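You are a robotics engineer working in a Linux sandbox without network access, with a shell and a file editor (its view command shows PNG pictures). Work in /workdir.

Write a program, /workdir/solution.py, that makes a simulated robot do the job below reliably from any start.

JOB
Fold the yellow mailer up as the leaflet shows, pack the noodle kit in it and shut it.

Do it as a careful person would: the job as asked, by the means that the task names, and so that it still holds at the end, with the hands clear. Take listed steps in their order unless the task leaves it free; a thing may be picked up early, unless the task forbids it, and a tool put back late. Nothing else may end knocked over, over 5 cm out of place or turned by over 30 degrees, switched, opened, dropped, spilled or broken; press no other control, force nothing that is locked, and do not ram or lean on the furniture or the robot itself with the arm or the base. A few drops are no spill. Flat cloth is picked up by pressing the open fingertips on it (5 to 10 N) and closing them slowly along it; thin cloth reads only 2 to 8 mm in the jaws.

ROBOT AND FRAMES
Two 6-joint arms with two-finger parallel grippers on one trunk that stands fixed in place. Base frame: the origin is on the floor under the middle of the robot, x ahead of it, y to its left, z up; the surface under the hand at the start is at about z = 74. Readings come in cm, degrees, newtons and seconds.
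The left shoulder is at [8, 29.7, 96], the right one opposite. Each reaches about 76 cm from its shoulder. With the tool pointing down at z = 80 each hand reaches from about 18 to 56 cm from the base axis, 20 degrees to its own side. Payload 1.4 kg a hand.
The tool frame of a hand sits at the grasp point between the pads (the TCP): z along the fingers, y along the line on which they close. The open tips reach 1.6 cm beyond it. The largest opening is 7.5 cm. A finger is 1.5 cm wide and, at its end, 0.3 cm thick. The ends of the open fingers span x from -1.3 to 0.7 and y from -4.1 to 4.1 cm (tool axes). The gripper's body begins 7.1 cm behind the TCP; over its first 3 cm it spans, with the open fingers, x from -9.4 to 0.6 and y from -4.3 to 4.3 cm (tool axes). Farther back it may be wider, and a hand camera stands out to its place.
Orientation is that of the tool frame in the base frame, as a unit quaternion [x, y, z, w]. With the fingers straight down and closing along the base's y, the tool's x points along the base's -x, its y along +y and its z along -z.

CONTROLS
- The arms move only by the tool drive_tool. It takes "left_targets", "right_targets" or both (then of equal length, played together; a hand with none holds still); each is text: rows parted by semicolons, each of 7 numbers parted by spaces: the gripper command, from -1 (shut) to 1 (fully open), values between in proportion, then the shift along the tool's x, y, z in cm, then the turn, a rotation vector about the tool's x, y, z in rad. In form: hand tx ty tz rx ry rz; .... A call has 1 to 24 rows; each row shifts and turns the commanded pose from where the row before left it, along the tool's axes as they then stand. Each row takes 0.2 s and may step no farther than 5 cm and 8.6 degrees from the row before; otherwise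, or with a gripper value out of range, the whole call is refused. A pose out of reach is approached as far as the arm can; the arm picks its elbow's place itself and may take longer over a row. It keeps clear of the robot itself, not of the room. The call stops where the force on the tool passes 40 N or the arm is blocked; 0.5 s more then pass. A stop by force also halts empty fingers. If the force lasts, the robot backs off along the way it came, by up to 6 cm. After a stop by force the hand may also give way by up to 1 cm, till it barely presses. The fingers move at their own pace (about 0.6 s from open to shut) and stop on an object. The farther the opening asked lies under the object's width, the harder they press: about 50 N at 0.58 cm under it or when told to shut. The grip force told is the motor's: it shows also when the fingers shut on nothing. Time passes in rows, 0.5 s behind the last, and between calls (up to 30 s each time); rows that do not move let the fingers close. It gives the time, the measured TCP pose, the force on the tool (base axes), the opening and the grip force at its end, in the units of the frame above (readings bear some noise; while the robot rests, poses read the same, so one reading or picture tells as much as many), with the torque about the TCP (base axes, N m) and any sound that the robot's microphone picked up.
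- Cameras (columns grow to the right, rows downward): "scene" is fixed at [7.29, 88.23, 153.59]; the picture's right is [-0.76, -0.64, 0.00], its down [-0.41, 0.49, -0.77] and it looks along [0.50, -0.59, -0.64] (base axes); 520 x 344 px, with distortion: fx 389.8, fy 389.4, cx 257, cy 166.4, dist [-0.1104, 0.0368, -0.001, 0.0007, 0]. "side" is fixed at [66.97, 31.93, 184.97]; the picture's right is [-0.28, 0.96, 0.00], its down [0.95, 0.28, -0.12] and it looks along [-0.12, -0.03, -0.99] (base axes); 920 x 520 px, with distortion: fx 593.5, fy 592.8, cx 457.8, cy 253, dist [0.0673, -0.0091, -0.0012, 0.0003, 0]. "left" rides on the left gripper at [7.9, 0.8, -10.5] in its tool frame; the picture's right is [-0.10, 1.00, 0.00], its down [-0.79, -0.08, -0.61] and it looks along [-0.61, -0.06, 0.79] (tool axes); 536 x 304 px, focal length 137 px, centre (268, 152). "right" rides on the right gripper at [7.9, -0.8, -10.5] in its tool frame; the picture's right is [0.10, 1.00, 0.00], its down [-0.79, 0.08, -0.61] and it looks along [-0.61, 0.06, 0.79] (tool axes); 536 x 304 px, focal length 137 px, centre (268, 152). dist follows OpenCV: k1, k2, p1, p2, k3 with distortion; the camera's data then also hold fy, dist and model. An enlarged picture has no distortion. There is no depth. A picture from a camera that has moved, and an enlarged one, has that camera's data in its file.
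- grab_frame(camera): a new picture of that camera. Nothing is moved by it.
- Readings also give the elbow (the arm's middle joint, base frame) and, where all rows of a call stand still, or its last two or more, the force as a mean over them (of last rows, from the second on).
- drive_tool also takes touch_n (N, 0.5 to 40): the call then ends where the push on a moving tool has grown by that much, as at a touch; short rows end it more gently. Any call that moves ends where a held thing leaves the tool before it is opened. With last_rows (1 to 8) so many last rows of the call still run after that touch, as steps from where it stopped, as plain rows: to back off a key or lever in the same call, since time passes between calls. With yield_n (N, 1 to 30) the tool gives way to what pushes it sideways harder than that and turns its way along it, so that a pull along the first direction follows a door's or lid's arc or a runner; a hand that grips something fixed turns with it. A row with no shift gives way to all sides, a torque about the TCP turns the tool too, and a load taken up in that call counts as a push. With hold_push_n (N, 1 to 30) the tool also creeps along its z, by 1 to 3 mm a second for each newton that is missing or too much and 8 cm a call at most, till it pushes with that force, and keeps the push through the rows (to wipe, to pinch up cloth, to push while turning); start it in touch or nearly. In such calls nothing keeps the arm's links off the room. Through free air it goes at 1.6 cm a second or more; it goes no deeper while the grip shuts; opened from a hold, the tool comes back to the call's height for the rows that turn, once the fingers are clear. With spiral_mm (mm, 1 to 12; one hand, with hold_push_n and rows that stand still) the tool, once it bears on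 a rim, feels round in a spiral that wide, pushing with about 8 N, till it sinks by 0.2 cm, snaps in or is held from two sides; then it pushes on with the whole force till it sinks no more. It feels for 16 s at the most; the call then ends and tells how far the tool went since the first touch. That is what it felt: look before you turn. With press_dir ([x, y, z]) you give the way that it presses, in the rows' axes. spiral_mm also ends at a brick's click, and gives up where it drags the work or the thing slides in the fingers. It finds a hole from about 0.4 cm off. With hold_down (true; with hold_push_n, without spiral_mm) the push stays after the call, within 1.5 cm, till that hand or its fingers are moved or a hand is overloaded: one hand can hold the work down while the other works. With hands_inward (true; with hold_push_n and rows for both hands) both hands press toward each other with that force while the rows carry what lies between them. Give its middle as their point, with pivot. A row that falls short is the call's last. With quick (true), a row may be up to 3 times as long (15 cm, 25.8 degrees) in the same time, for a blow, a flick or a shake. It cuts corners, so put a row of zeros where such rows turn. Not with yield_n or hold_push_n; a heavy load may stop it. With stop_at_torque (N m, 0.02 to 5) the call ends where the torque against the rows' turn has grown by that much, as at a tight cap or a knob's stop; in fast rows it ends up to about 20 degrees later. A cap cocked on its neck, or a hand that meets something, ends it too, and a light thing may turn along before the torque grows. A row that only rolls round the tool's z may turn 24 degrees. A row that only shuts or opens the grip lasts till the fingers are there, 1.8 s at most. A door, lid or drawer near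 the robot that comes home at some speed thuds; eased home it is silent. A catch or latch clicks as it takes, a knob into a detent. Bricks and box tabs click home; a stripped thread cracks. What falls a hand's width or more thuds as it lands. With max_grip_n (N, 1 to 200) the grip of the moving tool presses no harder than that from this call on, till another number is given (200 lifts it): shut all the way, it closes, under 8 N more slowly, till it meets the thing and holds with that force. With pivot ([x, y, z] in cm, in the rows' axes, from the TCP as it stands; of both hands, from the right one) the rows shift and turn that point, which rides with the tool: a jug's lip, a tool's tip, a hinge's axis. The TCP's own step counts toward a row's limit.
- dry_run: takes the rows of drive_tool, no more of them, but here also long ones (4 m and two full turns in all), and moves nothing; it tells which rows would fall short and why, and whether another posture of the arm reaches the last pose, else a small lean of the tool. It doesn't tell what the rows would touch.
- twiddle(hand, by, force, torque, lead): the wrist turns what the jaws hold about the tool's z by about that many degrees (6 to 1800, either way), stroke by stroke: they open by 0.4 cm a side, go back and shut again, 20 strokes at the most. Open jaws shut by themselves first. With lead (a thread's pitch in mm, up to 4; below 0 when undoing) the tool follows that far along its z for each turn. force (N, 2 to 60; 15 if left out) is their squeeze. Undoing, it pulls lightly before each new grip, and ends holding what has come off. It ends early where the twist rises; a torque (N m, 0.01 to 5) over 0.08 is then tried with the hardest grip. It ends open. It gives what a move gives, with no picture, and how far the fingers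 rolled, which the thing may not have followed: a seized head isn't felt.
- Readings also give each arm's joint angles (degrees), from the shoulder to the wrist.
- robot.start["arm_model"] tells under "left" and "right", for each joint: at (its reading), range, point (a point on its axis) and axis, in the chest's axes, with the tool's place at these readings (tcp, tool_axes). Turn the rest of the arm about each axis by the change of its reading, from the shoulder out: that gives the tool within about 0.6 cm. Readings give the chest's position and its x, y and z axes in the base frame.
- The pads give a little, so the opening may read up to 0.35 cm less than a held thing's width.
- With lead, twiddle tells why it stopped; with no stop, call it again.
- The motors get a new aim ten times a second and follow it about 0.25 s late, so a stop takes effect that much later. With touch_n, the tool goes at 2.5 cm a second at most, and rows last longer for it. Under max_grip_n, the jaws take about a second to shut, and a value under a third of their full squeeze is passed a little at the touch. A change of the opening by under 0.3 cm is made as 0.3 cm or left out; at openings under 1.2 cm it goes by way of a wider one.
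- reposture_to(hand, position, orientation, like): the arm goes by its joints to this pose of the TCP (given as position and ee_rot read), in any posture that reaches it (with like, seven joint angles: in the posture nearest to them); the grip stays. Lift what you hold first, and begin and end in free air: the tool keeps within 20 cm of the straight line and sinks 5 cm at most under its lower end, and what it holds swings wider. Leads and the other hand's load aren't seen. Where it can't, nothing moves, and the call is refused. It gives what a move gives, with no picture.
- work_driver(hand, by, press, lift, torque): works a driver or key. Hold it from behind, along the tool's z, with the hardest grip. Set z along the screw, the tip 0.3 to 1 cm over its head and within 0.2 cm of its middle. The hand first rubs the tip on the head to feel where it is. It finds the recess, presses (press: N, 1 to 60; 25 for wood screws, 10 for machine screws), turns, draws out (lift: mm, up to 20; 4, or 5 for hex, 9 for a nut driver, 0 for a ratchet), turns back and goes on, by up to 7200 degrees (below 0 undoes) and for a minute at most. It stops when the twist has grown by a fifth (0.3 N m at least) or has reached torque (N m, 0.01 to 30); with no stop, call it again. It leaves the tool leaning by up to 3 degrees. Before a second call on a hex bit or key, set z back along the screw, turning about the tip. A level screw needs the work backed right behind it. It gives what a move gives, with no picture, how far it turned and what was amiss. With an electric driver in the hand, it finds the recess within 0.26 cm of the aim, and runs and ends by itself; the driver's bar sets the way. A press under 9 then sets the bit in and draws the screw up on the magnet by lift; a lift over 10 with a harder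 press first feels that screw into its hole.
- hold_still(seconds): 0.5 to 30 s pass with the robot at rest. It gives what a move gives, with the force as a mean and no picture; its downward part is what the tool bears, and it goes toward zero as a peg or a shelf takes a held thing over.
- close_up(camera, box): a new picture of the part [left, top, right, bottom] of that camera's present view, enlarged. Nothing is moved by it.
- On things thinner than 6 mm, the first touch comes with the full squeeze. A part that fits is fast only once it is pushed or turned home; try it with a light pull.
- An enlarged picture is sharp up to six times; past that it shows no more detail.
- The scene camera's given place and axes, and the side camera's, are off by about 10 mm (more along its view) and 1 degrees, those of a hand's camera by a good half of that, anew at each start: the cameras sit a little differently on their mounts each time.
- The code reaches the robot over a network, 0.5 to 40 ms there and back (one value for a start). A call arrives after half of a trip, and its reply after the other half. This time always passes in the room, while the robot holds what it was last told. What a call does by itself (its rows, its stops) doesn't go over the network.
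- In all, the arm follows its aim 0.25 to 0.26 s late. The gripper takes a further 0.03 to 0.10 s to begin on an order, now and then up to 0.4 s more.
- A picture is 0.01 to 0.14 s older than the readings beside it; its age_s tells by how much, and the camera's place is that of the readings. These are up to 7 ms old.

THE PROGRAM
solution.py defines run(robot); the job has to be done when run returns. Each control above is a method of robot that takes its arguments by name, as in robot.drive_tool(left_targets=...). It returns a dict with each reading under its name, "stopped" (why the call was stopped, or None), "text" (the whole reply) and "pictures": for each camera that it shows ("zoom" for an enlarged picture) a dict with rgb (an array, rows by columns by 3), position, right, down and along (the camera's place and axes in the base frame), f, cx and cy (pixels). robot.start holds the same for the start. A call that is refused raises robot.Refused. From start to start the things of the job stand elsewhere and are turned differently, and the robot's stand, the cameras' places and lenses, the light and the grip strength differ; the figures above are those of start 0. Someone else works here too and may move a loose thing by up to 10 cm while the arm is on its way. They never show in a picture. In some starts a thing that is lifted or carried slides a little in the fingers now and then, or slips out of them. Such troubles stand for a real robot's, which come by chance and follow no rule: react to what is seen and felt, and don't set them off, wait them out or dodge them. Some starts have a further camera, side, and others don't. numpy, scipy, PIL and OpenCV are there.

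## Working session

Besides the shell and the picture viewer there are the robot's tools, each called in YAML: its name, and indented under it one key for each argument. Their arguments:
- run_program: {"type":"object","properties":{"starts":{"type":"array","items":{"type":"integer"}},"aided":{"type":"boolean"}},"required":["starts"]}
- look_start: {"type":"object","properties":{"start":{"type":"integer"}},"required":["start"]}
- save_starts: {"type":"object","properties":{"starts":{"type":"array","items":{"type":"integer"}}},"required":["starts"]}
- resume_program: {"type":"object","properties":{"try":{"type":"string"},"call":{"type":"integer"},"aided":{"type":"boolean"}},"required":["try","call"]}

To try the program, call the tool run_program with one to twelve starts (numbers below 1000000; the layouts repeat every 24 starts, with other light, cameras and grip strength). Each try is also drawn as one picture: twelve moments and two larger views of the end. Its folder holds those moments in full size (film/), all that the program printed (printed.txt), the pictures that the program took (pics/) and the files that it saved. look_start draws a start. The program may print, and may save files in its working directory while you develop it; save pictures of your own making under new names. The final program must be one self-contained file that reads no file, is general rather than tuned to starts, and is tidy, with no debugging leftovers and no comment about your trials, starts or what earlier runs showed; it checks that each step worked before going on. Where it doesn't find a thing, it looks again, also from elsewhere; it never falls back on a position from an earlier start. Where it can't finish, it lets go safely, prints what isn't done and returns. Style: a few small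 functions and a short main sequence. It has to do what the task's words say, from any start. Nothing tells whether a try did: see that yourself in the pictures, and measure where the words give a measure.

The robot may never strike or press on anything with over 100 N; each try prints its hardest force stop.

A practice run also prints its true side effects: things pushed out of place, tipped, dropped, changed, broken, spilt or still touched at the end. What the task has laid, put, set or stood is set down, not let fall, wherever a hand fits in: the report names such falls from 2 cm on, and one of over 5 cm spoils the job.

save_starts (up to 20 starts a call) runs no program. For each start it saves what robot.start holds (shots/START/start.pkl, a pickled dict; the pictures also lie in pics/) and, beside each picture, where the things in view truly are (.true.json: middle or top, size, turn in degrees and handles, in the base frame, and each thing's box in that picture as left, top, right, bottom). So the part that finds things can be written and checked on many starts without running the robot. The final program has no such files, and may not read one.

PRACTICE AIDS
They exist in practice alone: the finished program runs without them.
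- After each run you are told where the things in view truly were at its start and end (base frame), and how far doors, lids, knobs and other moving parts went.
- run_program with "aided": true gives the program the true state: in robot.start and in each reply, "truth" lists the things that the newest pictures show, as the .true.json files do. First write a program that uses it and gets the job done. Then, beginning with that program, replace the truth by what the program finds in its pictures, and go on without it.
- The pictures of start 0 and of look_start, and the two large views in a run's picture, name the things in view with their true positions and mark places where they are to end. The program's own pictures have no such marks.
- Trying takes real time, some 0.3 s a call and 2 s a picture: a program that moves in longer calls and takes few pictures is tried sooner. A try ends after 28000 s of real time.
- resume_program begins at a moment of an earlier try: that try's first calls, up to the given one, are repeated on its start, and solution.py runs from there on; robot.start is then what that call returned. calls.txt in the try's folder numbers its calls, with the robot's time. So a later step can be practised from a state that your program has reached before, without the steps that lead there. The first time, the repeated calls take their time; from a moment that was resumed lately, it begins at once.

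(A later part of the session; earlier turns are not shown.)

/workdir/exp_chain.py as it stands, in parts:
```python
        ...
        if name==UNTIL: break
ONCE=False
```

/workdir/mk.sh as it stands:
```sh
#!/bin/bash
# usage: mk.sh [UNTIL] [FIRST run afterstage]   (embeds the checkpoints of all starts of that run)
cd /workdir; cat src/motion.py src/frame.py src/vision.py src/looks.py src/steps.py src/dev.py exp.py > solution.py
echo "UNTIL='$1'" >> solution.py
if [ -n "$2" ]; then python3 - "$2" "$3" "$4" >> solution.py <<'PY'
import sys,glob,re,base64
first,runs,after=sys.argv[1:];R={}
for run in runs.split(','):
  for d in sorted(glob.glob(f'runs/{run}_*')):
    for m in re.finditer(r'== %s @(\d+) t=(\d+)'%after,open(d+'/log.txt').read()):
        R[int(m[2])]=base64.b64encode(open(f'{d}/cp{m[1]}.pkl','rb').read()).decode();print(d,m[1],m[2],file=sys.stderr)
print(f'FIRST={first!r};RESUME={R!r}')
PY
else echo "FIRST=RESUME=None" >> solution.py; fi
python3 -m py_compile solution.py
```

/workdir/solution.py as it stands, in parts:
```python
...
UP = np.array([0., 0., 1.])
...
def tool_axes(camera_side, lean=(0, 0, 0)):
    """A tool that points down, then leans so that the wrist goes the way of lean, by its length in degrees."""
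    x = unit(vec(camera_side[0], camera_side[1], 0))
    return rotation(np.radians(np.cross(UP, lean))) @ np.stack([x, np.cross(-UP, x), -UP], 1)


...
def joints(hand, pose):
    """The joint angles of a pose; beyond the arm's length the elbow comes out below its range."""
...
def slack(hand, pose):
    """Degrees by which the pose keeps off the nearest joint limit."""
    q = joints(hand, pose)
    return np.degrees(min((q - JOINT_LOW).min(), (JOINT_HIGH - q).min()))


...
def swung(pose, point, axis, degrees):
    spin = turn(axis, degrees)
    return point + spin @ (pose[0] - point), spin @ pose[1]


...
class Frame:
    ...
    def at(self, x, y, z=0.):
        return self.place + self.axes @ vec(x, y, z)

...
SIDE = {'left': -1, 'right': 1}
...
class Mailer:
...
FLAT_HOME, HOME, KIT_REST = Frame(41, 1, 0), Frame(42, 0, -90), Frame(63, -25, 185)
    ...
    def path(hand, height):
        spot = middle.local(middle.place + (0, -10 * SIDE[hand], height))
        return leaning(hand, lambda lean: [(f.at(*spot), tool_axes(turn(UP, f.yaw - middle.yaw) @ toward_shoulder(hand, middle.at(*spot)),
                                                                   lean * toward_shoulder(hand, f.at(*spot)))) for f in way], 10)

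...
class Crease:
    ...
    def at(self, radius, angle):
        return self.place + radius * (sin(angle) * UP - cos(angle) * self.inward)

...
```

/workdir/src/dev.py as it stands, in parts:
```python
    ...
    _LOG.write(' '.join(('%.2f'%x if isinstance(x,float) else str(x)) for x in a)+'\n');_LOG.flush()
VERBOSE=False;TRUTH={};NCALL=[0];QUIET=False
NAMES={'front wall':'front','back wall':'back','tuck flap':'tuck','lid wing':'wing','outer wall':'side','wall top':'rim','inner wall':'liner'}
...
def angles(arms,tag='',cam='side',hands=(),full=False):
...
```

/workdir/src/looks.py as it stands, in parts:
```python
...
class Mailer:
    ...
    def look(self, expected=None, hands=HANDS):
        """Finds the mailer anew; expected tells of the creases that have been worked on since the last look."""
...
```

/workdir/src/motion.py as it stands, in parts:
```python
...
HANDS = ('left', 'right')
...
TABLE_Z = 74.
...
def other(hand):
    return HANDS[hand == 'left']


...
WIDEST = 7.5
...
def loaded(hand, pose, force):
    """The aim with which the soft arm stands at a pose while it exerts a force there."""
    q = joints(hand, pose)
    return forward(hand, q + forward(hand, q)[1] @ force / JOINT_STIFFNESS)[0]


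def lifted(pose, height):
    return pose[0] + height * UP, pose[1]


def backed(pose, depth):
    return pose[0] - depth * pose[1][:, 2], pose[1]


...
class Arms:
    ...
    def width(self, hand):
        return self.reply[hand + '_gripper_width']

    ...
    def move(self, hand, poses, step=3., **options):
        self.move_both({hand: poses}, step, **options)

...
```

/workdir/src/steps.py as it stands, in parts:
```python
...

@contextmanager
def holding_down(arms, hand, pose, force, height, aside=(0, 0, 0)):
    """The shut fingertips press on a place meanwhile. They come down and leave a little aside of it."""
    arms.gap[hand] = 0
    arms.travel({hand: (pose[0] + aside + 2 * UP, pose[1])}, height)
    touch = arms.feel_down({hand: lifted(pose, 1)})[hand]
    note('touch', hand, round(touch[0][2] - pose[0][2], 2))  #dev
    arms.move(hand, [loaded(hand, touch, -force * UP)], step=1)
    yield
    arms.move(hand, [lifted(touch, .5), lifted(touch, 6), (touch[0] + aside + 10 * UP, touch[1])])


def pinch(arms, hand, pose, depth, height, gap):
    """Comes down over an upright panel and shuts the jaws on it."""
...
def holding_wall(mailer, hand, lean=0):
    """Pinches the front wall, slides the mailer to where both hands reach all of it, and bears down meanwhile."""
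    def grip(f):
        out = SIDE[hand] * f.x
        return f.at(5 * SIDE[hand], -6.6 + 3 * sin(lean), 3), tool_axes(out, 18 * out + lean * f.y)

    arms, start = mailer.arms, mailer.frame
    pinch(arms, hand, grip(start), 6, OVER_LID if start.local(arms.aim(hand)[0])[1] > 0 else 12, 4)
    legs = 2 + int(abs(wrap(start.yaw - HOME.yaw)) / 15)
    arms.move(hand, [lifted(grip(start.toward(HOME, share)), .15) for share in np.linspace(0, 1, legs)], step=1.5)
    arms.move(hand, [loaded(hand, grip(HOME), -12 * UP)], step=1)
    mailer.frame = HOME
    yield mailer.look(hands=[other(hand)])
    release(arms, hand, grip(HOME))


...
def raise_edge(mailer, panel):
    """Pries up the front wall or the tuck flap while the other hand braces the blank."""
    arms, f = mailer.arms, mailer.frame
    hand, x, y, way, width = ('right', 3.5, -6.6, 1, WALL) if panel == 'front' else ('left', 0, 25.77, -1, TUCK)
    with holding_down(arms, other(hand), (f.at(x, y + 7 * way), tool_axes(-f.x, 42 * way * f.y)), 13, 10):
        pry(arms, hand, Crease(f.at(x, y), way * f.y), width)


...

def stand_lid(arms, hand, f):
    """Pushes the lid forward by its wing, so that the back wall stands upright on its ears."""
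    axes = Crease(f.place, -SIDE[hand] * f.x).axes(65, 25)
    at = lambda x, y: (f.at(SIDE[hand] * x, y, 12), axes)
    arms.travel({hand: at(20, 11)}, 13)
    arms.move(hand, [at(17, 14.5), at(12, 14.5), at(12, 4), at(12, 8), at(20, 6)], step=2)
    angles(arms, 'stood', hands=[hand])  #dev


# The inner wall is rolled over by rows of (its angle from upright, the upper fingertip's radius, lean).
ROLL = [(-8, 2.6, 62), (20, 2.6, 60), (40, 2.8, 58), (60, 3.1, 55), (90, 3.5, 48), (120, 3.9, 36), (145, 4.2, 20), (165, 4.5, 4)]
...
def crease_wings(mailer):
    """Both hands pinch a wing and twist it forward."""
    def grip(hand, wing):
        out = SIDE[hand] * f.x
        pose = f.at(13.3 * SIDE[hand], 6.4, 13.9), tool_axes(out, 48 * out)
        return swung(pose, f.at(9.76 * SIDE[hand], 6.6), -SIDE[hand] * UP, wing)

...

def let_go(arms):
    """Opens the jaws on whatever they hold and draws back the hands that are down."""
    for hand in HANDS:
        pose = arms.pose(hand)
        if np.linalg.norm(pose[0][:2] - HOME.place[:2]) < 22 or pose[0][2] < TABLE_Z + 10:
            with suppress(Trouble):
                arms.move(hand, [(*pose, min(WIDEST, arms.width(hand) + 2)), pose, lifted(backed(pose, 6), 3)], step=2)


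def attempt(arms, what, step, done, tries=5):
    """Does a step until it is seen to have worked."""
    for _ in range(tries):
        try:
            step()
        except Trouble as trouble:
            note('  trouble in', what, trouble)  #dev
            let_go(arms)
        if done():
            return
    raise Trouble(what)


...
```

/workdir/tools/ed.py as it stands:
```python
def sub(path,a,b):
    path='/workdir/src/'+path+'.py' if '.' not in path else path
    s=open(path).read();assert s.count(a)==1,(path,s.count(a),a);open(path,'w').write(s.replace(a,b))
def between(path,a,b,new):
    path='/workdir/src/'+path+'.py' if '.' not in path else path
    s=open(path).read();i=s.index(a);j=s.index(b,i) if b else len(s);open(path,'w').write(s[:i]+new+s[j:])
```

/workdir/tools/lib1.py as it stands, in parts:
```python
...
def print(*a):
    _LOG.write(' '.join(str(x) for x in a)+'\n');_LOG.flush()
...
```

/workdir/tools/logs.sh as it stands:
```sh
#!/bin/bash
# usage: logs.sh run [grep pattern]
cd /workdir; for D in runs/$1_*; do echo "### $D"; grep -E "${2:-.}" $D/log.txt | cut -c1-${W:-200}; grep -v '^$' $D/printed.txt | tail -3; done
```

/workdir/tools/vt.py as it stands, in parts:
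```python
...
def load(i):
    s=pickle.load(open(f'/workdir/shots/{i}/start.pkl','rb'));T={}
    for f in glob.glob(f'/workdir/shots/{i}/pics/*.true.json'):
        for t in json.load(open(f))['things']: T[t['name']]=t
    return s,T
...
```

View /workdir/start0/pics/000_side.png

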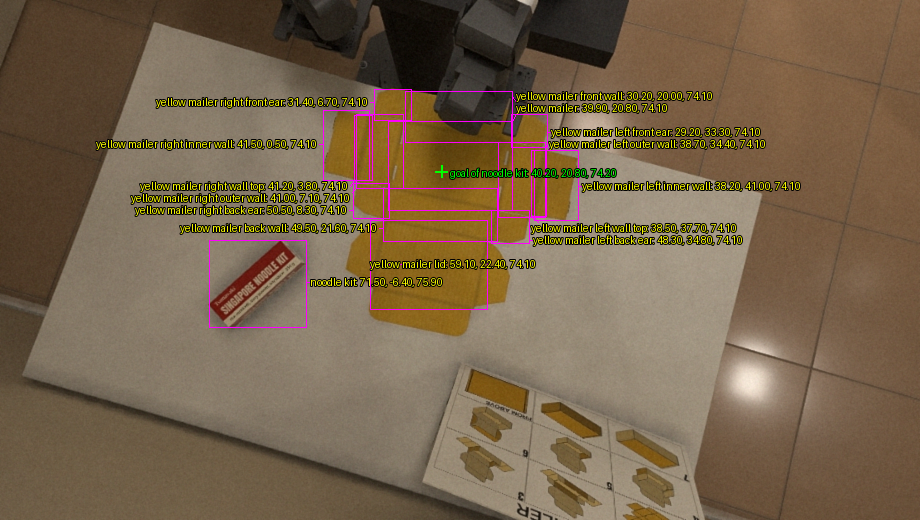

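```bash
cd /workdir; ls runs | tail -20; ls runs/119_start5 runs/119_start5/film | head -60; W=200 tools/logs.sh 119 '.' | sed -n '/start5/,/start7/p' | grep -v '^#[0-9]* down\|KIT' | head -150
```

```text
109_start5
110_start5
111_start5
112_start5
113_start0
113_start1
113_start14
113_start4
113_start5
114_start4
115_start4
116_start4
117_start4
118_start4
119_start1
119_start3
119_start5
119_start7
120_start7
121_start7
runs/119_start5:
calls.txt
cp140.pkl
cp185.pkl
cp207.pkl
cp241.pkl
cp268.pkl
cp309.pkl
cp351.pkl
cp376.pkl
cp401.pkl
cp444.pkl
cp536.pkl
cp555.pkl
cp566.pkl
cp57.pkl
cp583.pkl
cp601.pkl
cp613.pkl
cp647.pkl
cp72.pkl
film
film.png
log.txt
look108.pkl
look124.pkl
look140.pkl
look185.pkl
look207.pkl
look241.pkl
look268.pkl
look274.pkl
look309.pkl
look316.pkl
look351.pkl
look358.pkl
look376.pkl
look383.pkl
look401.pkl
look408.pkl
look444.pkl
look451.pkl
look468.pkl
look475.pkl
look496.pkl
look503.pkl
look536.pkl
look555.pkl
look566.pkl
look572.pkl
look583.pkl
look590.pkl
look601.pkl
look613.pkl
look647.pkl
look76.pkl
look92.pkl
pics
printed.txt
solution.py
### runs/119_start5
calibrated 0.93 [-0.2 -0.2  0.3 -0.4 -2.5  2.8 -0.   0.3  0.   0.1  0.2 -0.4] [ 0.2  0.1  0.7  1.3  0.8 -0.8  0.  -0.3 -0.1  0.1  0.2  0.7]
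== calibrated @57 t=110
#71 kit gripped: M(47.0 18.0 -79 0)  | r(29.7 2.7 1.5) lag(-0.1 -0.0 -0.2) F(-1 1 2) w5.59
== aside @72 t=158
#76 LOOK 0.97 (46.8 18.2 282) err(-0.2 0.2 0.6)
drag to [41.  1.] -78
touch 0.25 0.50
#87 dragged: M(42.5 4.3 -74 0)  | l(-7.0 0.3 0.3) lag(1.9 -1.2 -0.5) F(-6 2 9) | r(12.5 -5.2 0.3) lag(0.1 -0.9 -0.4) F(1 -0 6)
#92 LOOK 0.91 (42.3 4.3 286) err(-0.2 0.1 0.5)
drag to [41.  1.] -29
touch 0.25 0.23
#103 dragged: M(41.4 1.9 -50 0)  | l(-9.0 1.8 0.3) lag(-2.5 -0.9 -0.5) F(4 3 7) | r(10.2 -3.8 0.1) lag(0.7 2.4 -0.4) F(-2 -6 9)
#108 LOOK 0.91 (41.2 2.0 310) err(-0.2 0.1 -0.0)
drag to [41.  1.] -5
touch 0.29 0.17
#119 dragged: M(41.0 1.0 -10 0)  | l(-5.4 8.2 0.3) lag(-2.9 0.6 -0.4) F(7 -0 6) | r(5.5 -8.4 0.1) lag(1.9 1.7 -0.5) F(-5 -3 10)
#124 LOOK 0.92 (40.7 1.1 350) err(-0.3 0.1 -0.2)
drag to [41.  1.] 3
touch 0.27 0.15
#135 dragged: M(41.3 0.8 -2 0)  | l(-1.7 9.9 0.3) lag(-3.2 0.8 -0.5) F(6 -1 10) | r(1.4 -10.0 0.1) lag(2.8 1.1 -0.4) F(-6 -2 9)
#140 LOOK 0.92 (40.9 0.9 358) err(-0.4 0.1 0.2)
== place @140 t=265
touch left 0.43
#157 pried 65 1 3.6 table -0.22: M(41.3 1.1 -2 0)  | r(3.2 -7.5 4.8) lag(-0.1 0.3 0.3) F(-0 -1 -1)
#168 pried 50 2 4.0 table -0.15: M(41.3 1.2 -3 0) fr=2  | r(3.4 -7.5 4.9) lag(-0.1 0.3 0.3) F(0 -0 0)
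#179 pried 65 3 4.2 table -0.21: fr=49  | r(3.4 -10.9 4.5) lag(-0.0 3.6 0.7) F(1 -9 7)
#185 LOOK 0.94 (40.8 1.5 357) err(-0.4 0.2 0.2) fr=22/21
== raise front @185 t=333
touch right 0.69
#200 pried 30 3 3.8 table 0.09: fr=21 tu=53  | l(-0.3 29.4 4.7) lag(-0.2 -3.3 0.2) F(-0 8 7)
#207 LOOK 0.93 (40.8 1.4 357) err(-0.5 0.2 -0.0) tu=24/23
== raise tuck @207 t=372
touch right 0.27
#217 under: tu=23  | l(-0.4 29.7 0.9) lag(-0.0 0.0 0.3) F(1 1 0)
#228 swept: ba=124  | l(-0.4 4.7 3.6) lag(-0.0 -0.1 0.1) F(2 1 1)
#235 over 144 tip 141: LBea=-17 RBea=-17 ba=146 li=-4  | l(-0.5 3.4 2.6) lag(-0.0 -0.2 -0.0) F(-1 4 7)
#241 LOOK 0.93 (41.1 1.2 357) err(-0.2 -0.1 0.3) ba=84/85 LBea=-10/-5 RBea=-5/-5 tu=12/23
== back @241 t=441
touch left 0.72
#249 under: M(41.6 1.2 -3 0) LBea=-5 RBea=-5 ba=84 li=-0  | r(3.1 -11.5 1.2) lag(-0.1 0.2 0.0) F(0 -0 1)
#253 swept: fr=113  | r(3.2 -5.3 3.5) lag(-0.2 0.5 0.4) F(-0 -3 -0)
#262 over 148 tip 143: LFea=-18 RFea=-18 fr=146  | r(3.2 -3.7 2.2) lag(-0.2 0.7 0.1) F(0 -3 6)
#268 LOOK 0.95 (41.5 1.2 357) err(-0.2 -0.1 0.4) fr=85/87 LFea=-9/-6 RFea=-8/-6
== front @268 t=506
#274 LOOK 0.85 (42.1 -0.5 -89) err(-0.2 0.0 0.0)
#287 ear: M(42.3 -0.6 -90 0) LFea=-6 RFea=152 fr=86  | r(7.0 -4.5 1.6) lag(-0.4 -0.4 0.3) F(2 1 -1)
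#302 ear: RBea=154 RFea=90 ba=75  | r(6.7 5.0 1.9) lag(-0.3 -0.2 -0.0) F(0 -2 0)
#309 LOOK 0.93 (42.1 -0.4 -90) err(-0.2 0.2 0.2) ba=75/75? RBea=95/92 RFea=90/90
== right ears @309 t=594
#316 LOOK 0.90 (42.1 -0.3 -91) err(-0.0 0.1 0.4)
#329 ear: M(42.1 -0.3 -90 0) LFea=152 RBea=92  | l(-7.0 -4.2 1.6) lag(0.3 -0.6 0.3) F(-3 2 -1)
#344 ear: M(42.1 -0.3 -91 0) LBea=152 LFea=90 ba=77  | l(-6.7 4.8 1.9) lag(-0.0 -0.1 -0.0) F(-1 -1 0)
#351 LOOK 0.95 (42.0 -0.2 -91) err(-0.1 0.1 0.5) LBea=95/90 LFea=90/90
== left ears @351 t=679
#358 LOOK 0.96 (42.3 -0.2 -91) err(-0.1 0.0 0.4)
#362 under: M(42.1 -0.5 -90 14) LBea=90 fr=75  | l(-22.1 -1.5 0.9) lag(0.0 -0.1 0.3) F(-1 -0 -2)
#369 swept: M(42.0 -0.6 -91 0) Lsi=77 fr=90  | l(-12.0 -1.7 5.0) lag(0.1 -0.1 -0.1) F(-1 -1 0)
#376 LOOK 0.97 (41.8 -0.5 -91) err(-0.2 0.1 0.5) Lsi=36/34
== left up @376 t=720
#383 LOOK 0.87 (41.6 -0.3 -91) err(-0.2 0.0 0.5)
#387 under: M(41.5 -0.2 -91 16) Lsi=34 ba=75 fr=73  | r(22.1 -1.6 0.9) lag(-0.3 -0.2 0.3) F(0 1 -2)
#394 swept: M(41.3 0.2 -91 0) Rsi=74 fr=90  | r(12.3 -1.6 4.6) lag(-0.3 -0.1 0.3) F(2 -1 1)
#401 LOOK 0.94 (41.2 0.2 -91) err(-0.1 0.1 0.2) Rsi=34/34
== right up @401 t=761
#408 LOOK 0.93 (42.2 -0.1 -90) err(0.0 -0.0 -0.0)
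#411 stood: M(42.2 0.0 -90 0) Lwi=7 Rsi=33 ba=87  | l(-20.1 6.1 11.7) lag(0.2 -0.1 0.3) F(-0 -1 -1) w7.48
#416 swept: Lsi=61  | l(-15.2 -2.0 7.9) lag(0.1 0.0 0.0) F(-1 1 -1)
#426 shut -4: LFea=92 Lli=61 Lri=102 Lsi=90 fr=89  | l(-9.7 -1.7 2.3) lag(-0.7 -0.3 -0.5) F(-4 -1 11) w1.81
#428 shut -1: Lli=86 Lri=83  | l(-10.0 -1.6 2.3) lag(-0.4 -0.4 -0.5) F(-3 -2 14) w1.33
#430 shut 2: LFea=90 Lli=106 Lri=75  | l(-10.4 -1.6 2.3) lag(-0.0 -0.4 -0.5) F(-0 -2 12) w0.60
  !#436  heard: click, click
#444 LOOK 0.99 (42.0 -0.1 -90) err(-0.3 0.0 0.1) ba=88/87? Lli=95/92 Lri=84/89 Lsi=85/90 Lwi=0/7 tu=17/18?
== left side @444 t=821
#451 LOOK 0.93 (41.6 0.0 -90) err(-0.4 0.2 1.3) Lwi=0/7
#454 stood: M(41.9 -0.2 -91 1) Rwi=8 ba=91 fr=91 li=2  | r(19.7 6.3 11.4) lag(-0.1 -0.1 0.6) F(0 -1 -1) w7.50
#459 swept: Rsi=60  | r(15.1 -1.9 7.5) lag(-0.1 -0.1 0.5) F(-0 0 -1)
  trouble in right side a hand got caught
#468 LOOK 0.99 (41.6 7.1 -91) err(-0.1 -0.0 0.2) ba=94/90 Lsi=83/90 Lwi=0/7 li=-5/-0 Rli=84/-0 Rri=-31/1 Rsi=61/39 Rwi=0/7 tu=13/18
#475 LOOK 0.94 (41.7 0.5 -90) err(-0.3 0.5 0.6) Lwi=0/7 Rwi=0/7
#478 stood: M(42.0 -0.1 -91 2) Rsi=36  | r(19.5 6.0 11.6) lag(-0.1 -0.2 0.4) F(2 -1 -0) w7.50
#483 swept: Rsi=62  | r(14.9 -2.1 7.5) lag(-0.2 -0.1 0.5) F(-0 1 -2)
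  trouble in right side a hand got caught
#496 LOOK 0.44 (43.9 9.9 -110) err(2.6 0.2 -21.5) Lwi=0/7 Rli=96/-8 Rri=96/19 Rsi=75/49 Rwi=0/68
#496 LOOK 0.90 (41.1 9.7 271) err(-0.2 -0.0 0.0) Lsi=84/90 Lwi=0/7 li=-5/-0 Rli=50/-8 Rri=-30/19 Rsi=71/49 Rwi=0/68 tu=13/18
#503 LOOK 0.84 (41.9 0.3 -90) err(-0.4 0.3 1.1) Lwi=0/7 Rwi=0/68
#506 stood: M(41.5 -0.5 -95 1) Rli=-7 Rri=19 Rsi=49 Rwi=68 ba=88  | r(18.6 8.3 11.5) lag(-0.1 -0.1 0.5) F(-1 0 -0) w7.50
#511 swept: M(41.5 -0.4 -94 1) Rsi=60  | r(14.7 -0.4 7.6) lag(-0.2 -0.1 0.4) F(1 0 -0)
#521 shut -4: M(42.3 1.6 -88 0) RBea=90 Rli=59 Rri=104 Rsi=90 Rwi=143 li=-1  | r(10.0 -2.2 2.2) lag(1.5 -0.6 -0.4) F(1 -3 17) w1.74
#523 shut -1: Rli=76 Rri=92 Rwi=134 li=-3  | r(10.3 -2.1 2.2) lag(1.3 -0.6 -0.4) F(-1 -2 19) w1.41
#525 shut 2: Rli=93 Rri=80 Rwi=128  | r(10.4 -2.1 2.2) lag(1.1 -0.6 -0.4) F(-1 -4 17) w1.06
#527 shut 5: Rli=99 Rri=76 Rwi=124  | r(10.5 -2.1 2.2) lag(1.1 -0.6 -0.5) F(-4 -1 17) w0.97
#529 shut 8: Rwi=119  | r(10.5 -2.1 2.2) lag(1.0 -0.7 -0.5) F(-7 0 16) w1.06
  trouble in right side an inner wall would not roll over
#536 LOOK 0.93 (41.4 1.8 -79) err(-0.3 0.0 0.6) Lsi=83/90 Lwi=0/7 Rli=95/100 Rri=84/75 Rsi=91/90 Rwi=0/82
== right side @536 t=970
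#543 kit gripped: M(41.7 1.8 -80 0) Rwi=82 li=-1 tu=18  | r(29.9 16.0 1.3) lag(-0.2 -0.1 0.0) F(0 1 0) w5.60
#546 kit over: M(41.9 6.4 -67 0)  | r(2.5 -0.8 4.2) lag(1.4 -1.9 -1.4) F(-0 -1 15) w5.87
kit [42.1, 3.5, 79.4] -82.00 23 seen local [ 2.75 -0.95  0.  ] -15.00
#549 kit in: M(40.1 4.5 -66 0) fr=86  | r(3.0 -0.5 11.8) lag(-0.1 0.1 0.8) F(0 1 -0) w7.48
kit [40.8, 2.4, 79.3] -82.00 22 seen local [ 2.2  -0.21  0.  ] -16.00
#555 LOOK 0.88 (39.9 4.7 -65) err(-0.2 0.2 0.9) fr=87/86 Lsi=84/90 Lwi=0/7 Rwi=0/82
== pack @555 t=1008
  !slack #555 right 7/8 -20 [  15.   69.   14.  108.  -47. -104.] [52. -7. 93.]
  !slack #556 right 0/3 -12 [  17.   74.   14.  100.  -47. -101.] [51. -5. 88.]
#558 wings pinched: M(39.8 4.2 -65 0) Lwi=-1 li=3  | l(-13.6 6.8 13.9) lag(-0.1 -0.1 0.0) F(-0 1 -0) w0.14 | r(13.4 8.6 13.4) lag(-0.5 -2.0 0.4) F(-1 -2 -1)
#561 wings in: M(42.5 4.0 -55 0) Lwi=88  | l(-10.0 3.2 13.9) lag(-0.4 -0.3 -0.3) F(0 -1 2) w0.14 | r(7.5 -0.1 13.4) lag(-0.2 -0.1 0.2) F(-0 -1 0)
#566 LOOK 1.05 (42.3 4.1 -53) err(-0.2 0.0 0.4) Lsi=85/90 Lwi=45/45 Rwi=74/82
== wings @566 t=1035
#572 LOOK 1.05 (42.0 0.2 -90) err(-0.3 0.3 0.3)
#576 pressed: M(42.6 0.1 -88 0) Lwi=45 Rli=59 Rri=60 Rsi=82 Rwi=150 ba=90 fr=88 li=-0 tu=8  | r(7.0 5.7 13.3) lag(-0.4 -0.8 0.1) F(4 1 2) w1.99
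#583 LOOK 1.05 (42.3 0.3 -88) err(-0.3 0.2 -0.4) Lsi=85/90 Rli=99/59 Rri=76/60 Rsi=87/82 Rwi=66/84 tu=20/22
== right wing @583 t=1079
#590 LOOK 0.85 (42.5 -0.6 -90) err(-0.1 -0.1 0.5) Rli=59/81 Rri=60/78 Rsi=88/89
#594 pressed: M(42.9 -0.7 -91 0) Lwi=151 Rli=80 Rri=78 Rsi=89 Rwi=83 tu=18  | l(-7.0 5.6 13.4) lag(0.3 -0.5 -0.0) F(-3 -0 -1) w1.93
#601 LOOK 1.13 (42.7 -0.6 -91) err(-0.2 0.1 -0.0) Lsi=85/90 Lwi=91/90
== left wing @601 t=1123
#604 tuck pinched: Lwi=90 tu=13  | r(1.1 6.4 20.5) lag(-0.3 -0.3 0.4) F(1 -1 -0) w0.14
#607 tuck over: M(42.7 -0.7 -91 5) ba=87 li=-8 tu=106  | r(1.1 10.3 18.5) lag(-0.2 -0.3 -1.4) F(-1 -1 5) w0.14
#613 LOOK 1.13 (42.4 -0.4 -91) err(-0.1 0.1 -0.1) Lsi=86/90 tu=66/63
== tuck @613 t=1160
  !slack #613 right 7/8 -8 [ 31.  60.  14.  93. -21. -56.] [48. -1. 97.]
  !slack #614 right 0/1 -8 [ 31.  60.  14.  93. -21. -56.] [48. -1. 97.]
#616 (8.5, 22.7, 0, 6): M(42.5 -0.5 -91 0) ba=90 li=1 tu=63  | r(0.7 5.6 22.4) lag(0.1 -0.2 0.3) F(1 -3 -2) w6.10
#618 (7.8, 20.2, 0, 5.5): tu=90  | r(0.9 5.0 19.6) lag(-0.0 -0.1 0.6) F(-2 2 2) w5.63
#620 (6, 17.9, 0, 5.1): li=9 tu=108  | r(0.8 3.3 17.5) lag(0.0 0.1 0.4) F(-1 1 2) w5.04
#622 (4, 16.2, 0, 4.1): li=13 tu=125  | r(0.9 2.3 15.9) lag(0.0 -0.5 0.3) F(-2 2 4) w3.89
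#624 (3.3, 14.5, 0, 3.5): li=18 tu=140  | r(0.8 2.1 14.3) lag(0.0 -0.6 0.2) F(0 1 3) w3.50
#626 (1.4, 13.5, 12, 3.5): Rwi=86 li=32  | r(0.9 0.4 13.0) lag(-0.0 -0.8 0.1) F(-1 2 2) w3.50
#628 (-0.3, 11.9, 26, 3.5): Rwi=94 li=48  | r(0.8 -1.2 11.1) lag(0.1 -0.7 0.1) F(-1 1 1) w3.51
#630 (-1.4, 10.3, 36, 3.5): M(42.4 -0.5 -92 0) Rwi=98 li=60  | r(0.8 -2.1 9.3) lag(0.1 -0.8 -0.0) F(-2 2 2) w3.51
#632 (-2, 8.8, 42, 3.5): Rli=82 li=63 tu=142  | r(0.6 -2.0 8.5) lag(0.3 -1.4 -0.9) F(1 -2 8) w3.53
#634 (-2.1, 8.6, 15, 4.5): Rli=84 Rri=80 tu=129  | r(0.7 -2.4 8.9) lag(0.3 -2.0 -0.8) F(3 -3 10) w4.52
#636 (-2.3, 8.3, 0, 7.5): Rli=78 Rwi=100 tu=94  | r(0.5 -3.5 8.8) lag(0.4 -2.7 -0.5) F(2 1 9) w7.50
#638 (-3, 7, 0, 7.5): tu=96  | r(0.4 -3.5 8.2) lag(0.5 -3.4 -1.2) F(6 -2 24) w7.50
#640 (-3.5, 6.1, 0, 7.5): tu=102  | r(0.4 -3.5 7.6) lag(0.5 -3.9 -1.5) F(9 -3 26) w7.50
#647 LOOK 0.98 (38.6 -1.1 -91) err(-0.1 0.0 0.9) li=40/39 Rwi=83/89 tu=78/82
== shut @647 t=1195
### runs/119_start7
```

```bash
cd /workdir; for r in 114 115 116 117 118; do W=190 tools/logs.sh $r '==|LOOK|heard|trouble|TROUBLE' | tail -14; done
```

```text
### runs/114_start4
#32 LOOK 1.01 (40.5 1.7 -2) err(-0.2 -0.1 -0.8) ba=86/87 fr=31/31 LBea=-14/-10 RBea=-14/-10 tu=19/24
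== back @32 t=650
#57 LOOK 1.15 (40.6 1.9 -2) err(-0.1 0.1 -0.5) fr=120/86 LFea=21/-1 RFea=-15/-1 tu=20/24
== front @57 t=713
#63 LOOK 1.11 (41.5 -0.4 -89) err(-0.3 0.1 0.4) fr=119/87 LFea=21/-1 RFea=-14/-1
#109 LOOK 0.83 (41.2 -0.4 -90) err(-0.4 0.1 -0.9) ba=74/77? fr=117/87? LFea=21/-1 RBea=99/90 RFea=85/89
== right ears @109 t=799
#116 LOOK 0.98 (41.1 0.2 -91) err(-0.5 0.2 -1.0) fr=116/86 LFea=21/-1 RBea=99/90
#162 LOOK 0.82 (41.4 0.2 -90) err(-0.2 0.2 -0.6) fr=114/87? LBea=95/89 LFea=85/89 RBea=98/90
== left ears @162 t=881
### runs/115_start4
#7 LOOK 1.16 (41.4 0.3 -90) err(-0.2 0.2 -1.0) ba=75/78 fr=114/90 LBea=95/89? LFea=85/89 RBea=98/90 RFea=85/89 tu=23/24?
#68 LOOK 1.11 (41.6 -0.3 -89) err(-0.0 0.1 0.6) ba=87/85? Lli=90/73 Lri=-15/1 Lwi=0/8 tu=19/19
#75 LOOK 1.20 (41.8 0.1 -89) err(0.1 0.2 -0.3) Lwi=0/8
#154 LOOK 1.06 (41.8 0.0 -89) err(-0.0 0.1 0.7) Lli=89/77 Lri=-11/1 Lwi=0/8
#161 LOOK 1.18 (41.7 0.2 -89) err(-0.0 0.1 -0.2) Lwi=0/8
#241 LOOK 1.07 (41.6 0.2 -89) err(0.0 0.1 0.2) Lli=90/80 Lri=-10/1 Lwi=0/8
#248 LOOK 1.13 (41.7 0.2 -89) err(-0.0 0.1 0.1) Lwi=0/8
#325 LOOK 1.06 (41.7 0.2 -89) err(-0.0 0.1 0.2) Lli=88/81 Lri=-6/1 Lwi=0/8
#332 LOOK 1.18 (41.6 0.2 -89) err(0.0 0.1 -0.1) Lwi=0/8
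  trouble in left side a hand met something: stopped in row 10 (left hand): the force on the tool passed its limit at 42 N (the readings are from after the stop); the commanded pose is now t
#349 LOOK 1.06 (41.5 0.3 -89) err(-0.1 0.1 0.4) ba=91/89? Lli=95/81 Lri=-15/1 Lwi=0/8
TROUBLE left side
### runs/116_start4
#7 LOOK 1.14 (41.4 0.2 -90) err(-0.2 0.2 -1.0) ba=76/78 fr=114/90 LBea=95/89? LFea=85/89 RBea=98/90 RFea=85/89 tu=23/24?
#67 LOOK 1.11 (41.3 -0.7 -90) err(0.0 0.1 0.2) ba=86/83? Lli=95/74 Lri=95/30 Lsi=67/51 Lwi=0/8 tu=20/20?
TROUBLE left side
### runs/117_start4
#7 LOOK 1.15 (41.4 0.2 -90) err(-0.2 0.1 -1.0) ba=75/78 fr=114/90 LBea=95/89? LFea=85/89 RBea=98/90 RFea=85/89 tu=23/24?
#56 LOOK 1.01 (41.0 -0.4 -89) err(0.0 0.1 0.2) ba=86/84? Lli=96/71 Lri=95/33 Lsi=87/52 Lwi=0/8 tu=20/21?
TROUBLE left side
#7 LOOK 1.18 (41.4 0.2 -90) err(-0.2 0.2 -1.0) ba=76/78 fr=114/90 LBea=95/89? LFea=85/89 RBea=98/90 RFea=85/89 tu=23/24?
#21 LOOK 1.04 (41.1 -0.4 -89) err(0.1 0.1 -0.3) Lsi=35/34
== left up @21 t=919
#28 LOOK 1.18 (41.8 -0.1 -89) err(0.1 0.0 -0.4)
#42 LOOK 1.10 (41.2 0.2 -89) err(0.0 0.0 -0.1) Rsi=35/34
== right up @42 t=958
#49 LOOK 1.14 (41.7 0.3 -90) err(-0.0 0.2 -0.5)
  !#83  heard: click, click
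#91 LOOK 1.09 (41.8 0.0 -90) err(-0.0 0.0 0.5) ba=88/87? Lli=95/91 Lri=84/88 Lsi=90/90 Lwi=0/7 tu=21/21?
== left side @91 t=1017
#98 LOOK 1.17 (41.7 0.0 -89) err(0.1 0.0 0.7) Lwi=0/7
  trouble in right side an inner wall would not roll over
#137 LOOK 0.97 (41.2 10.1 -87) err(0.1 0.1 0.3) Lwi=0/7 Rli=73/-4 Rri=-31/1 Rsi=43/49 Rwi=0/56
TROUBLE right side
```

```bash
cd /workdir; grep -l "li=8[0-9]\|li=9[0-9]" runs/*/log.txt | tr '\n' ' '; echo; grep -lE " li=(8|9)[0-9]" runs/*/log.txt | tr '\n' ' '; ls v | head -50
```

```text
runs/115_start4/log.txt runs/116_start4/log.txt runs/117_start4/log.txt runs/118_start4/log.txt runs/119_start3/log.txt runs/119_start5/log.txt 
C.pkl
a.png
b.png
c.png
cal.pkl
d.png
e.png
err.pkl
rect.png
```

```bash
cd /workdir; W=210 tools/logs.sh 119 '.' | sed -n '/start3/,/start5/p' | sed -n '/== left ears/,$p' | head -70; sed -n '455,466p' runs/119_start5/calls.txt | cut -c1-200
```

```text
== left ears @444 t=823
#451 LOOK 0.91 (41.5 0.2 -90) err(-0.4 0.4 -1.2) fr=89/89
#455 under: M(41.1 -0.7 -89 15) LBea=90 fr=74  | l(-22.5 -1.4 1.1) lag(-0.1 0.2 0.1) F(-1 2 -1)
#462 swept: M(41.2 -0.8 -89 0) Lsi=74 fr=90  | l(-12.5 -1.5 4.9) lag(0.0 -0.0 0.0) F(-1 -1 1)
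#469 LOOK 0.84 (40.9 -0.6 -90) err(-0.3 0.2 -0.8) fr=88/85? Lsi=33/33
== left up @469 t=864
#476 LOOK 1.15 (41.7 -0.0 -89) err(-0.2 0.1 -0.4) fr=92/90
#480 under: M(41.6 -0.1 -89 15) Lsi=33 Rsi=2 ba=79 fr=76  | r(21.8 -2.2 1.0) lag(-0.2 0.1 0.2) F(1 1 -1)
#487 swept: M(41.5 0.2 -89 0) Rsi=77 fr=91  | r(12.0 -2.1 5.1) lag(-0.3 0.2 -0.2) F(1 -1 0)
#494 LOOK 0.87 (41.2 0.3 -89) err(-0.3 0.1 -0.5) fr=88/85? Rsi=35/35
== right up @494 t=906
#501 LOOK 0.92 (41.4 0.5 -90) err(-0.4 0.4 -1.1) fr=89/89
#504 stood: M(41.8 0.1 -89 0) Lwi=7 Rsi=34 ba=91 fr=89  | l(-20.2 6.0 11.8) lag(-0.1 0.1 0.2) F(0 0 -1) w7.48
#509 swept: Lsi=61  | l(-15.4 -2.3 7.8) lag(-0.2 0.3 0.2) F(-1 1 -1)
  !#516 stopped in row 3 (left hand): the force on the tool passed its limit at 48 N (the readings are from after the stop); the commanded pose is now the measured one
  trouble in left side a hand met something: stopped in row 3 (left hand): the force on the tool passed its limit at 48 N (the readings are from after the stop); the commanded pose is now the measured one
#523 LOOK 0.83 (41.8 -1.3 -92) err(-0.5 -0.0 -0.3) ba=74/75? fr=91/85? Lli=91/46 Lri=-29/23 Lsi=68/55 Lwi=0/52 tu=22/20?
#530 LOOK 1.04 (41.8 0.1 -91) err(-0.3 0.6 -0.2) fr=89/90 Lwi=0/51
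#533 stood: M(41.6 -0.3 -88 0) LFea=91 Lli=49 Lri=25 Lsi=45 Lwi=34 ba=77  | l(-20.1 7.1 11.2) lag(0.1 0.2 0.8) F(0 -1 -1) w7.48
#537 swept: Lli=45 Lri=22 Lsi=52 Lwi=37  | l(-13.9 -1.5 3.5) lag(0.3 0.4 0.8) F(-1 1 -1)
#545 shut -4: M(42.0 -0.9 -91 0) Lli=124 Lri=55 Lsi=90 Lwi=42 ba=81  | l(-10.8 -2.1 2.0) lag(-0.6 -0.1 -0.2) F(0 -3 23) w0.65
#550 down 0.3: Lli=117 Lri=63 Lwi=40 ba=84  | l(-10.6 -2.1 1.6) lag(-0.2 -0.0 0.1) F(-1 -1 12) w0.68
#552 down 0.6:  | l(-10.6 -2.1 1.2) lag(-0.2 -0.1 0.2) F(0 -1 12) w0.68
#554 down 0.9:  | l(-10.7 -2.0 0.9) lag(-0.1 -0.1 0.2) F(-1 -1 12) w0.68
#556 down 1.2:  | l(-10.7 -2.0 0.5) lag(-0.1 -0.1 0.3) F(1 -1 11) w0.71
#558 down 1.5:  | l(-10.6 -2.0 0.4) lag(-0.2 -0.1 0.1) F(-0 -1 15) w0.71
#565 LOOK 0.91 (41.6 -0.8 -91) err(-0.4 0.0 -0.1) ba=83/83? fr=89/85? Lli=96/69 Lri=96/36 Lwi=0/42 li=2/4
#572 LOOK 1.02 (41.8 0.3 -91) err(-0.3 0.6 -1.0) fr=88/89 Lwi=0/42
#575 stood: M(42.1 -0.3 -90 0) Lli=77 Lri=39 Lsi=51 Lwi=56 ba=90 li=7  | l(-20.6 5.9 11.1) lag(0.1 0.2 0.9) F(0 -0 -0) w7.48
  !#577 stopped in row 4 (left hand): the force on the tool passed its limit at 40 N (the readings are from after the stop); the commanded pose is now the measured one
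  trouble in left side a hand met something: stopped in row 4 (left hand): the force on the tool passed its limit at 40 N (the readings are from after the stop); the commanded pose is now the measured one
#584 LOOK 0.83 (41.9 -0.2 -90) err(-0.2 0.1 0.1) ba=94/90? fr=87/85? Lli=96/77 Lri=100/39 Lsi=78/51 Lwi=0/55 li=3/7?
#591 LOOK 1.02 (41.7 0.6 -91) err(-0.4 0.8 -1.0) fr=90/90 Lwi=0/55
#594 stood:  | l(-20.6 6.0 11.8) lag(0.0 -0.0 0.2) F(0 0 -1) w7.45
#598 swept: Lsi=57  | l(-13.9 -2.3 4.3) lag(0.1 0.2 0.0) F(-1 0 -1)
#604 shut -4: M(42.3 -2.4 -94 0) Lli=69 Lri=36 Lsi=84 Lwi=107 ba=86  | l(-13.5 -3.3 2.0) lag(0.3 -0.0 -0.2) F(-2 -1 2)
#606 shut -1: Lsi=82 Lwi=99  | l(-13.6 -3.5 1.8) lag(0.4 0.1 0.0) F(1 1 -1)
#608 shut 2: Lsi=80 Lwi=93  | l(-13.6 -3.5 1.7) lag(0.4 0.2 0.1) F(-1 1 -0)
#610 shut 5: Lsi=78 Lwi=86  | l(-13.5 -3.6 1.6) lag(0.3 0.2 0.2) F(-0 0 -1)
#612 shut 8: Lsi=75 Lwi=81  | l(-13.5 -3.5 1.6) lag(0.3 0.1 0.1) F(-0 0 -1)
  trouble in left side an inner wall would not roll over
#619 LOOK 0.99 (42.0 -2.2 -95) err(-0.3 0.1 -0.5) ba=82/83? fr=89/85? Lli=96/69 Lri=95/36 Lsi=64/57 Lwi=0/54
#626 LOOK 0.98 (42.0 0.1 -92) err(-0.3 0.6 -0.6) fr=89/89 Lwi=0/54
#629 stood: M(42.2 -0.5 -91 0) Lli=77 Lri=39 Lsi=53 Lwi=58 ba=91  | l(-20.5 5.9 11.8) lag(-0.0 0.0 0.2) F(0 -1 -1) w7.48
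#633 swept: Lli=75 Lsi=60  | l(-13.6 -2.2 4.3) lag(-0.0 0.1 -0.0) F(-2 1 -1)
  trouble in left side a hand got caught
#644 LOOK 0.94 (41.9 -1.0 -93) err(-0.5 0.1 -0.7) fr=90/85? Lli=96/70 Lri=96/30 Lsi=88/59 Lwi=0/64 li=3/2
TROUBLE left side
### runs/119_start5
455 846.4 s drive_tool
456 847.8 s drive_tool
457 848.9 s drive_tool
458 850.1 s drive_tool
459 850.1 s grab_frame
460 851.7 s drive_tool
461 852.6 s drive_tool
462 854.8 s drive_tool
463 856.5 s drive_tool
464 862.1 s drive_tool
465 863.0 s drive_tool
466 863.1 s grab_frame
```

```bash
cd /workdir; cp exp_chain.py exp.py; ./mk.sh; cat > t.py <<'E'
import os;os.chdir('/tmp')
import sys;sys.path.insert(0,'/workdir')
from solution import *
f=HOME
for lean in (48,55,62):
  for z in (13.9,12.5):
    for hand in ('right',):
        def grip(wing,fw=0):
            out = SIDE[hand] * f.x
            pose = f.at(13.3 * SIDE[hand], 6.6-fw, z), tool_axes(out, lean * out)
            return swung(pose, f.at(9.76 * SIDE[hand], 6.6-fw), -SIDE[hand] * UP, wing)
        print(lean,z,[(w,round(slack(hand,grip(w,fw))),np.degrees(joints(hand,grip(w,fw))).round()) for w,fw in ((0,-.8),(-15,.3),(-22,.3))])
E
python3 t.py; python3 - <<'E'
import json
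for t in json.load(open('/workdir/shots/0/pics/000_side.true.json'))[:5] if 0 else []: print(t)
import glob
p=glob.glob('/workdir/shots/0/**/*side*.true.json',recursive=True)[0]
d=json.load(open(p))
d=d if isinstance(d,list) else d.get('things',d)
for t in d:
    if 'wing' in t['name'] or 'tuck' in t['name'] or t['name']=='yellow mailer' or t['name'].endswith('lid'): print(t)
E
```

```text
48 13.9 [(0, 35, array([  8.,  38.,  80.,  53., -47., -78.])), (-15, 9, array([   8.,   50.,   59.,   79.,  -48., -100.])), (-22, -6, array([   8.,   60.,   41.,   94.,  -46., -110.]))]
48 12.5 [(0, 37, array([  8.,  39.,  82.,  51., -47., -78.])), (-15, 12, array([   8.,   51.,   61.,   76.,  -48., -100.])), (-22, -2, array([   8.,   60.,   45.,   90.,  -46., -110.]))]
55 13.9 [(0, 33, array([  6.,  39.,  82.,  51., -55., -80.])), (-15, 5, array([   6.,   53.,   56.,   83.,  -54., -106.])), (-22, -14, array([   6.,   66.,   33.,  102.,  -52., -116.]))]
55 12.5 [(0, 33, array([  6.,  40.,  84.,  49., -55., -80.])), (-15, 8, array([   6.,   54.,   58.,   80.,  -54., -106.])), (-22, -10, array([   6.,   65.,   37.,   98.,  -52., -116.]))]
62 13.9 [(0, 26, array([  3.,  40.,  84.,  50., -62., -83.])), (-15, -2, array([   4.,   58.,   52.,   90.,  -60., -113.])), (-22, -30, array([   5.,   78.,   14.,  118.,  -57., -124.]))]
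62 12.5 [(0, 26, array([  3.,  41.,  85.,  47., -62., -83.])), (-15, 1, array([   4.,   59.,   54.,   87.,  -60., -113.])), (-22, -25, array([   5.,   76.,   21.,  113.,  -57., -124.]))]
{'name': 'yellow mailer', 'centre': [39.9, 20.8, 74.1], 'size': [21.1, 13.2, 0.2], 'yaw': -85.0, 'tilt': 0, 'foot_top_z': [74.0, 74.2], 'box': [388, 121, 512, 210]}
{'name': 'yellow mailer lid', 'centre': [59.1, 22.4, 74.1], 'moves': 'turns', 'axis': [0.08, -1.0, 0.0], 'pivot': [52.6, 21.8, 74.1], 'now': 0.0, 'shut_open': [90.0, 0.0], 'box': [370, 220, 487, 309]}
```

```bash
cd /workdir; cat > t.py <<'E'
import sys;sys.path.insert(0,'tools')
from ed import *
between('steps','def stand_lid(','# The inner wall is rolled','''def wing_grip(f, hand, wing, forward=0.):
    """The jaws on a wing of the upright lid that is folded by so many degrees."""
    out = SIDE[hand] * f.x
    pose = f.at(13.3 * SIDE[hand], 6.6 - forward, 13.5), tool_axes(out, 46 * out)
    return swung(pose, f.at(9.76 * SIDE[hand], 6.6 - forward), -SIDE[hand] * UP, wing)


def stand_lid(arms, hand, f):
    """Takes the lid by a wing, stands the back wall upright on its ears and bends the wing back out of the side's way."""
    pinch(arms, hand, wing_grip(f, hand, 0, -.8), 5, 17, WIDEST)
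    angles(arms, 'wing held', hands=[hand])  #dev
    arms.move(hand, [wing_grip(f, hand, wing, .3) for wing in (0, -9, -18, -18, -18, -18)])
    angles(arms, 'wing back', hands=[hand])  #dev
    loose = wing_grip(f, hand, -5)
    arms.move(hand, [loose, (*loose, 4), backed(loose, 6)])
    angles(arms, 'stood', hands=[hand])  #dev


''')
sub('steps','''    arms.move(hand, [loaded(hand, touch, -force * UP)], step=1)
    yield
''','''    arms.move(hand, [loaded(hand, touch, -force * UP)], step=1)
    with drawing_back(arms, other(hand)):
        yield
''')
sub('steps','''    yield mailer.look(hands=[other(hand)])
''','''    with drawing_back(arms, other(hand)):
        yield mailer.look(hands=[other(hand)])
''')
sub('steps','''@contextmanager
def holding_down(''','''def let_go(arms, hands=HANDS):
    """Opens the jaws on whatever they hold and draws back the hands that are down."""
    for hand in hands:
        pose = arms.pose(hand)
        if np.linalg.norm(pose[0][:2] - HOME.place[:2]) < 22 or pose[0][2] < TABLE_Z + 10:
            with suppress(Trouble):
                arms.move(hand, [(*pose, min(WIDEST, arms.width(hand) + 2)), pose, lifted(backed(pose, 7), 3)], step=2)


@contextmanager
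def drawing_back(arms, hand):
    """In trouble this hand goes first, while the other still holds the mailer."""
    try:
        yield
    except Trouble:
        let_go(arms, [hand])
        raise


@contextmanager
def holding_down(''')
between('steps','def let_go(arms):','def attempt(','')
between('steps','    def grip(hand, wing):\n        out','    arms, f = mailer.arms, mailer.frame\n    arms.gap.update(left=6','''    def grip(hand, wing):
        return wing_grip(f, hand, wing)

''')
E
python3 t.py; sed -i 's/VERBOSE=False/VERBOSE=True/' src/dev.py; sed -i 's/^ONCE=False/ONCE=True/' exp.py; ./mk.sh 'right side' 'left side' 119 'right up'
```

```text
runs/119_start3 494 906
runs/119_start5 401 761
```

resume_program:
  try: "119_start3"
  call: 494
  aided: true

```text
start 3: the program ran to its end; ended at 962 s after 34 calls; force stops 0; side effects: none; picture: runs/122_start3/film.png
truly, at the start (base frame, cm): yellow mailer middle [38.8, 31.9, 74.1], turned -113.0 degrees; noodle kit middle [38.3, 3.0, 75.9], turned -150.0 degrees; yellow mailer inside top [39.2, 31.8, 74.2], turned -113.0 degrees; yellow mailer front wall middle [29.9, 35.6, 74.1], turned to 0.0 degrees (shut 90.0, open 0.0); yellow mailer right front ear middle [24.8, 23.3, 74.1], turned to -0.0 degrees (shut 90.0, open 0.0); yellow mailer right outer wall middle [33.5, 19.3, 74.1], turned to 0.0 degrees (shut 90.0, open 0.0); yellow mailer right wall top middle [32.2, 16.2, 74.1], turned to 0.0 degrees (shut 90.0, open 0.0); yellow mailer left front ear middle [35.1, 47.9, 74.1], turned to -0.0 degrees (shut 90.0, open 0.0); yellow mailer right inner wall middle [30.9, 13.2, 74.1], turned to 0.0 degrees (shut 90.0, open 0.0); yellow mailer back wall middle [47.7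, 28.2, 74.1], turned to -0.0 degrees (shut 90.0, open 0.0); yellow mailer left outer wall middle [44.1, 44.5, 74.1], turned to 0.0 degrees (shut 90.0, open 0.0); yellow mailer right back ear middle [42.4, 15.9, 74.1], turned to 0.0 degrees (shut 90.0, open 0.0); yellow mailer left wall top middle [45.4, 47.6, 74.1], turned to 0.0 degrees (shut 90.0, open 0.0); yellow mailer left back ear middle [52.7, 40.5, 74.1], turned to 0.0 degrees (shut 90.0, open 0.0); yellow mailer left inner wall middle [46.6, 50.6, 74.1], turned to 0.0 degrees (shut 90.0, open 0.0); yellow mailer lid middle [56.6, 24.5, 74.1], turned to 0.0 degrees (shut 90.0, open 0.0)
truly, at the end (base frame, cm): yellow mailer middle [41.8, 0.0, 74.1], turned -89.0 degrees; noodle kit middle [62.7, -24.4, 75.9], turned -176.0 degrees; yellow mailer inside top [42.2, 0.0, 74.2], turned -89.0 degrees; yellow mailer right inner wall middle [42.0, -18.6, 79.7], turned to 0.7 degrees (shut 90.0, open 0.0); yellow mailer left inner wall middle [41.7, 13.9, 82.2], turned to 1.5 degrees (shut 90.0, open 0.0); yellow mailer left lid wing middle [48.6, 12.2, 87.0], turned to -4.1 degrees (shut 90.0, open 0.0); yellow mailer right lid wing middle [48.6, -12.0, 87.0], turned to 0.3 degrees (shut 90.0, open 0.0); yellow mailer left wall top middle [41.7, 14.7, 79.0], turned to 53.0 degrees (shut 90.0, open 0.0); yellow mailer right wall top middle [42.0, -15.9, 77.7], turned to 0.9 degrees (shut 90.0, open 0.0); yellow mailer left outer wall middle [41.7, 12.7, 76.4], turned to 48.4 degrees (shut 90.0, open 0.0); yellow mailer right outer wall middle [42.0, -13.1, 75.9], turned to 34.3 degrees (shut 90.0, open 0.0); yellow mailer left back ear middle [45.4, 10.4, 77.0], turned to 89.6 degrees (shut 90.0, open 0.0);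 yellow mailer left front ear middle [37.8, 10.3, 77.3], turned to 89.5 degrees (shut 90.0, open 0.0); yellow mailer right back ear middle [45.6, -10.2, 77.0], turned to 91.6 degrees (shut 90.0, open 0.0); yellow mailer right front ear middle [38.0, -10.4, 77.3], turned to 89.2 degrees (shut 90.0, open 0.0); yellow mailer lid middle [48.5, 0.1, 86.8], turned to -1.1 degrees (shut 90.0, open 0.0)
truly, parts that move: yellow mailer front wall turns from 90 (shut) to 0 (open) degrees: 0 at the start, 0 to 141.5 on the way, 85.2 at the end; yellow mailer right front ear turns from 90 (shut) to 0 (open) degrees: -0 at the start, -7.4 to 151.7 on the way, 89.2 at the end; yellow mailer right outer wall turns from 90 (shut) to 0 (open) degrees: 0 at the start, 0 to 77.4 on the way, 34.3 at the end; yellow mailer right wall top turns from 90 (shut) to 0 (open) degrees: 0 at the start, -0.1 to 8.8 on the way, 0.9 at the end; yellow mailer left front ear turns from 90 (shut) to 0 (open) degrees: -0 at the start, -7.4 to 151.9 on the way, 89.5 at the end; yellow mailer right inner wall turns from 90 (shut) to 0 (open) degrees: 0 at the start, -0.1 to 8.1 on the way, 0.7 at the end; yellow mailer back wall turns from 90 (shut) to 0 (open) degrees: -0 at the start, -0 to 150.1 on the way, 90.2 at the end; yellow mailer left outer wall turns from 90 (shut) to 0 (open) degrees: 0 at the start, 0 to 90.6 on the way, 48.4 at the end
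```

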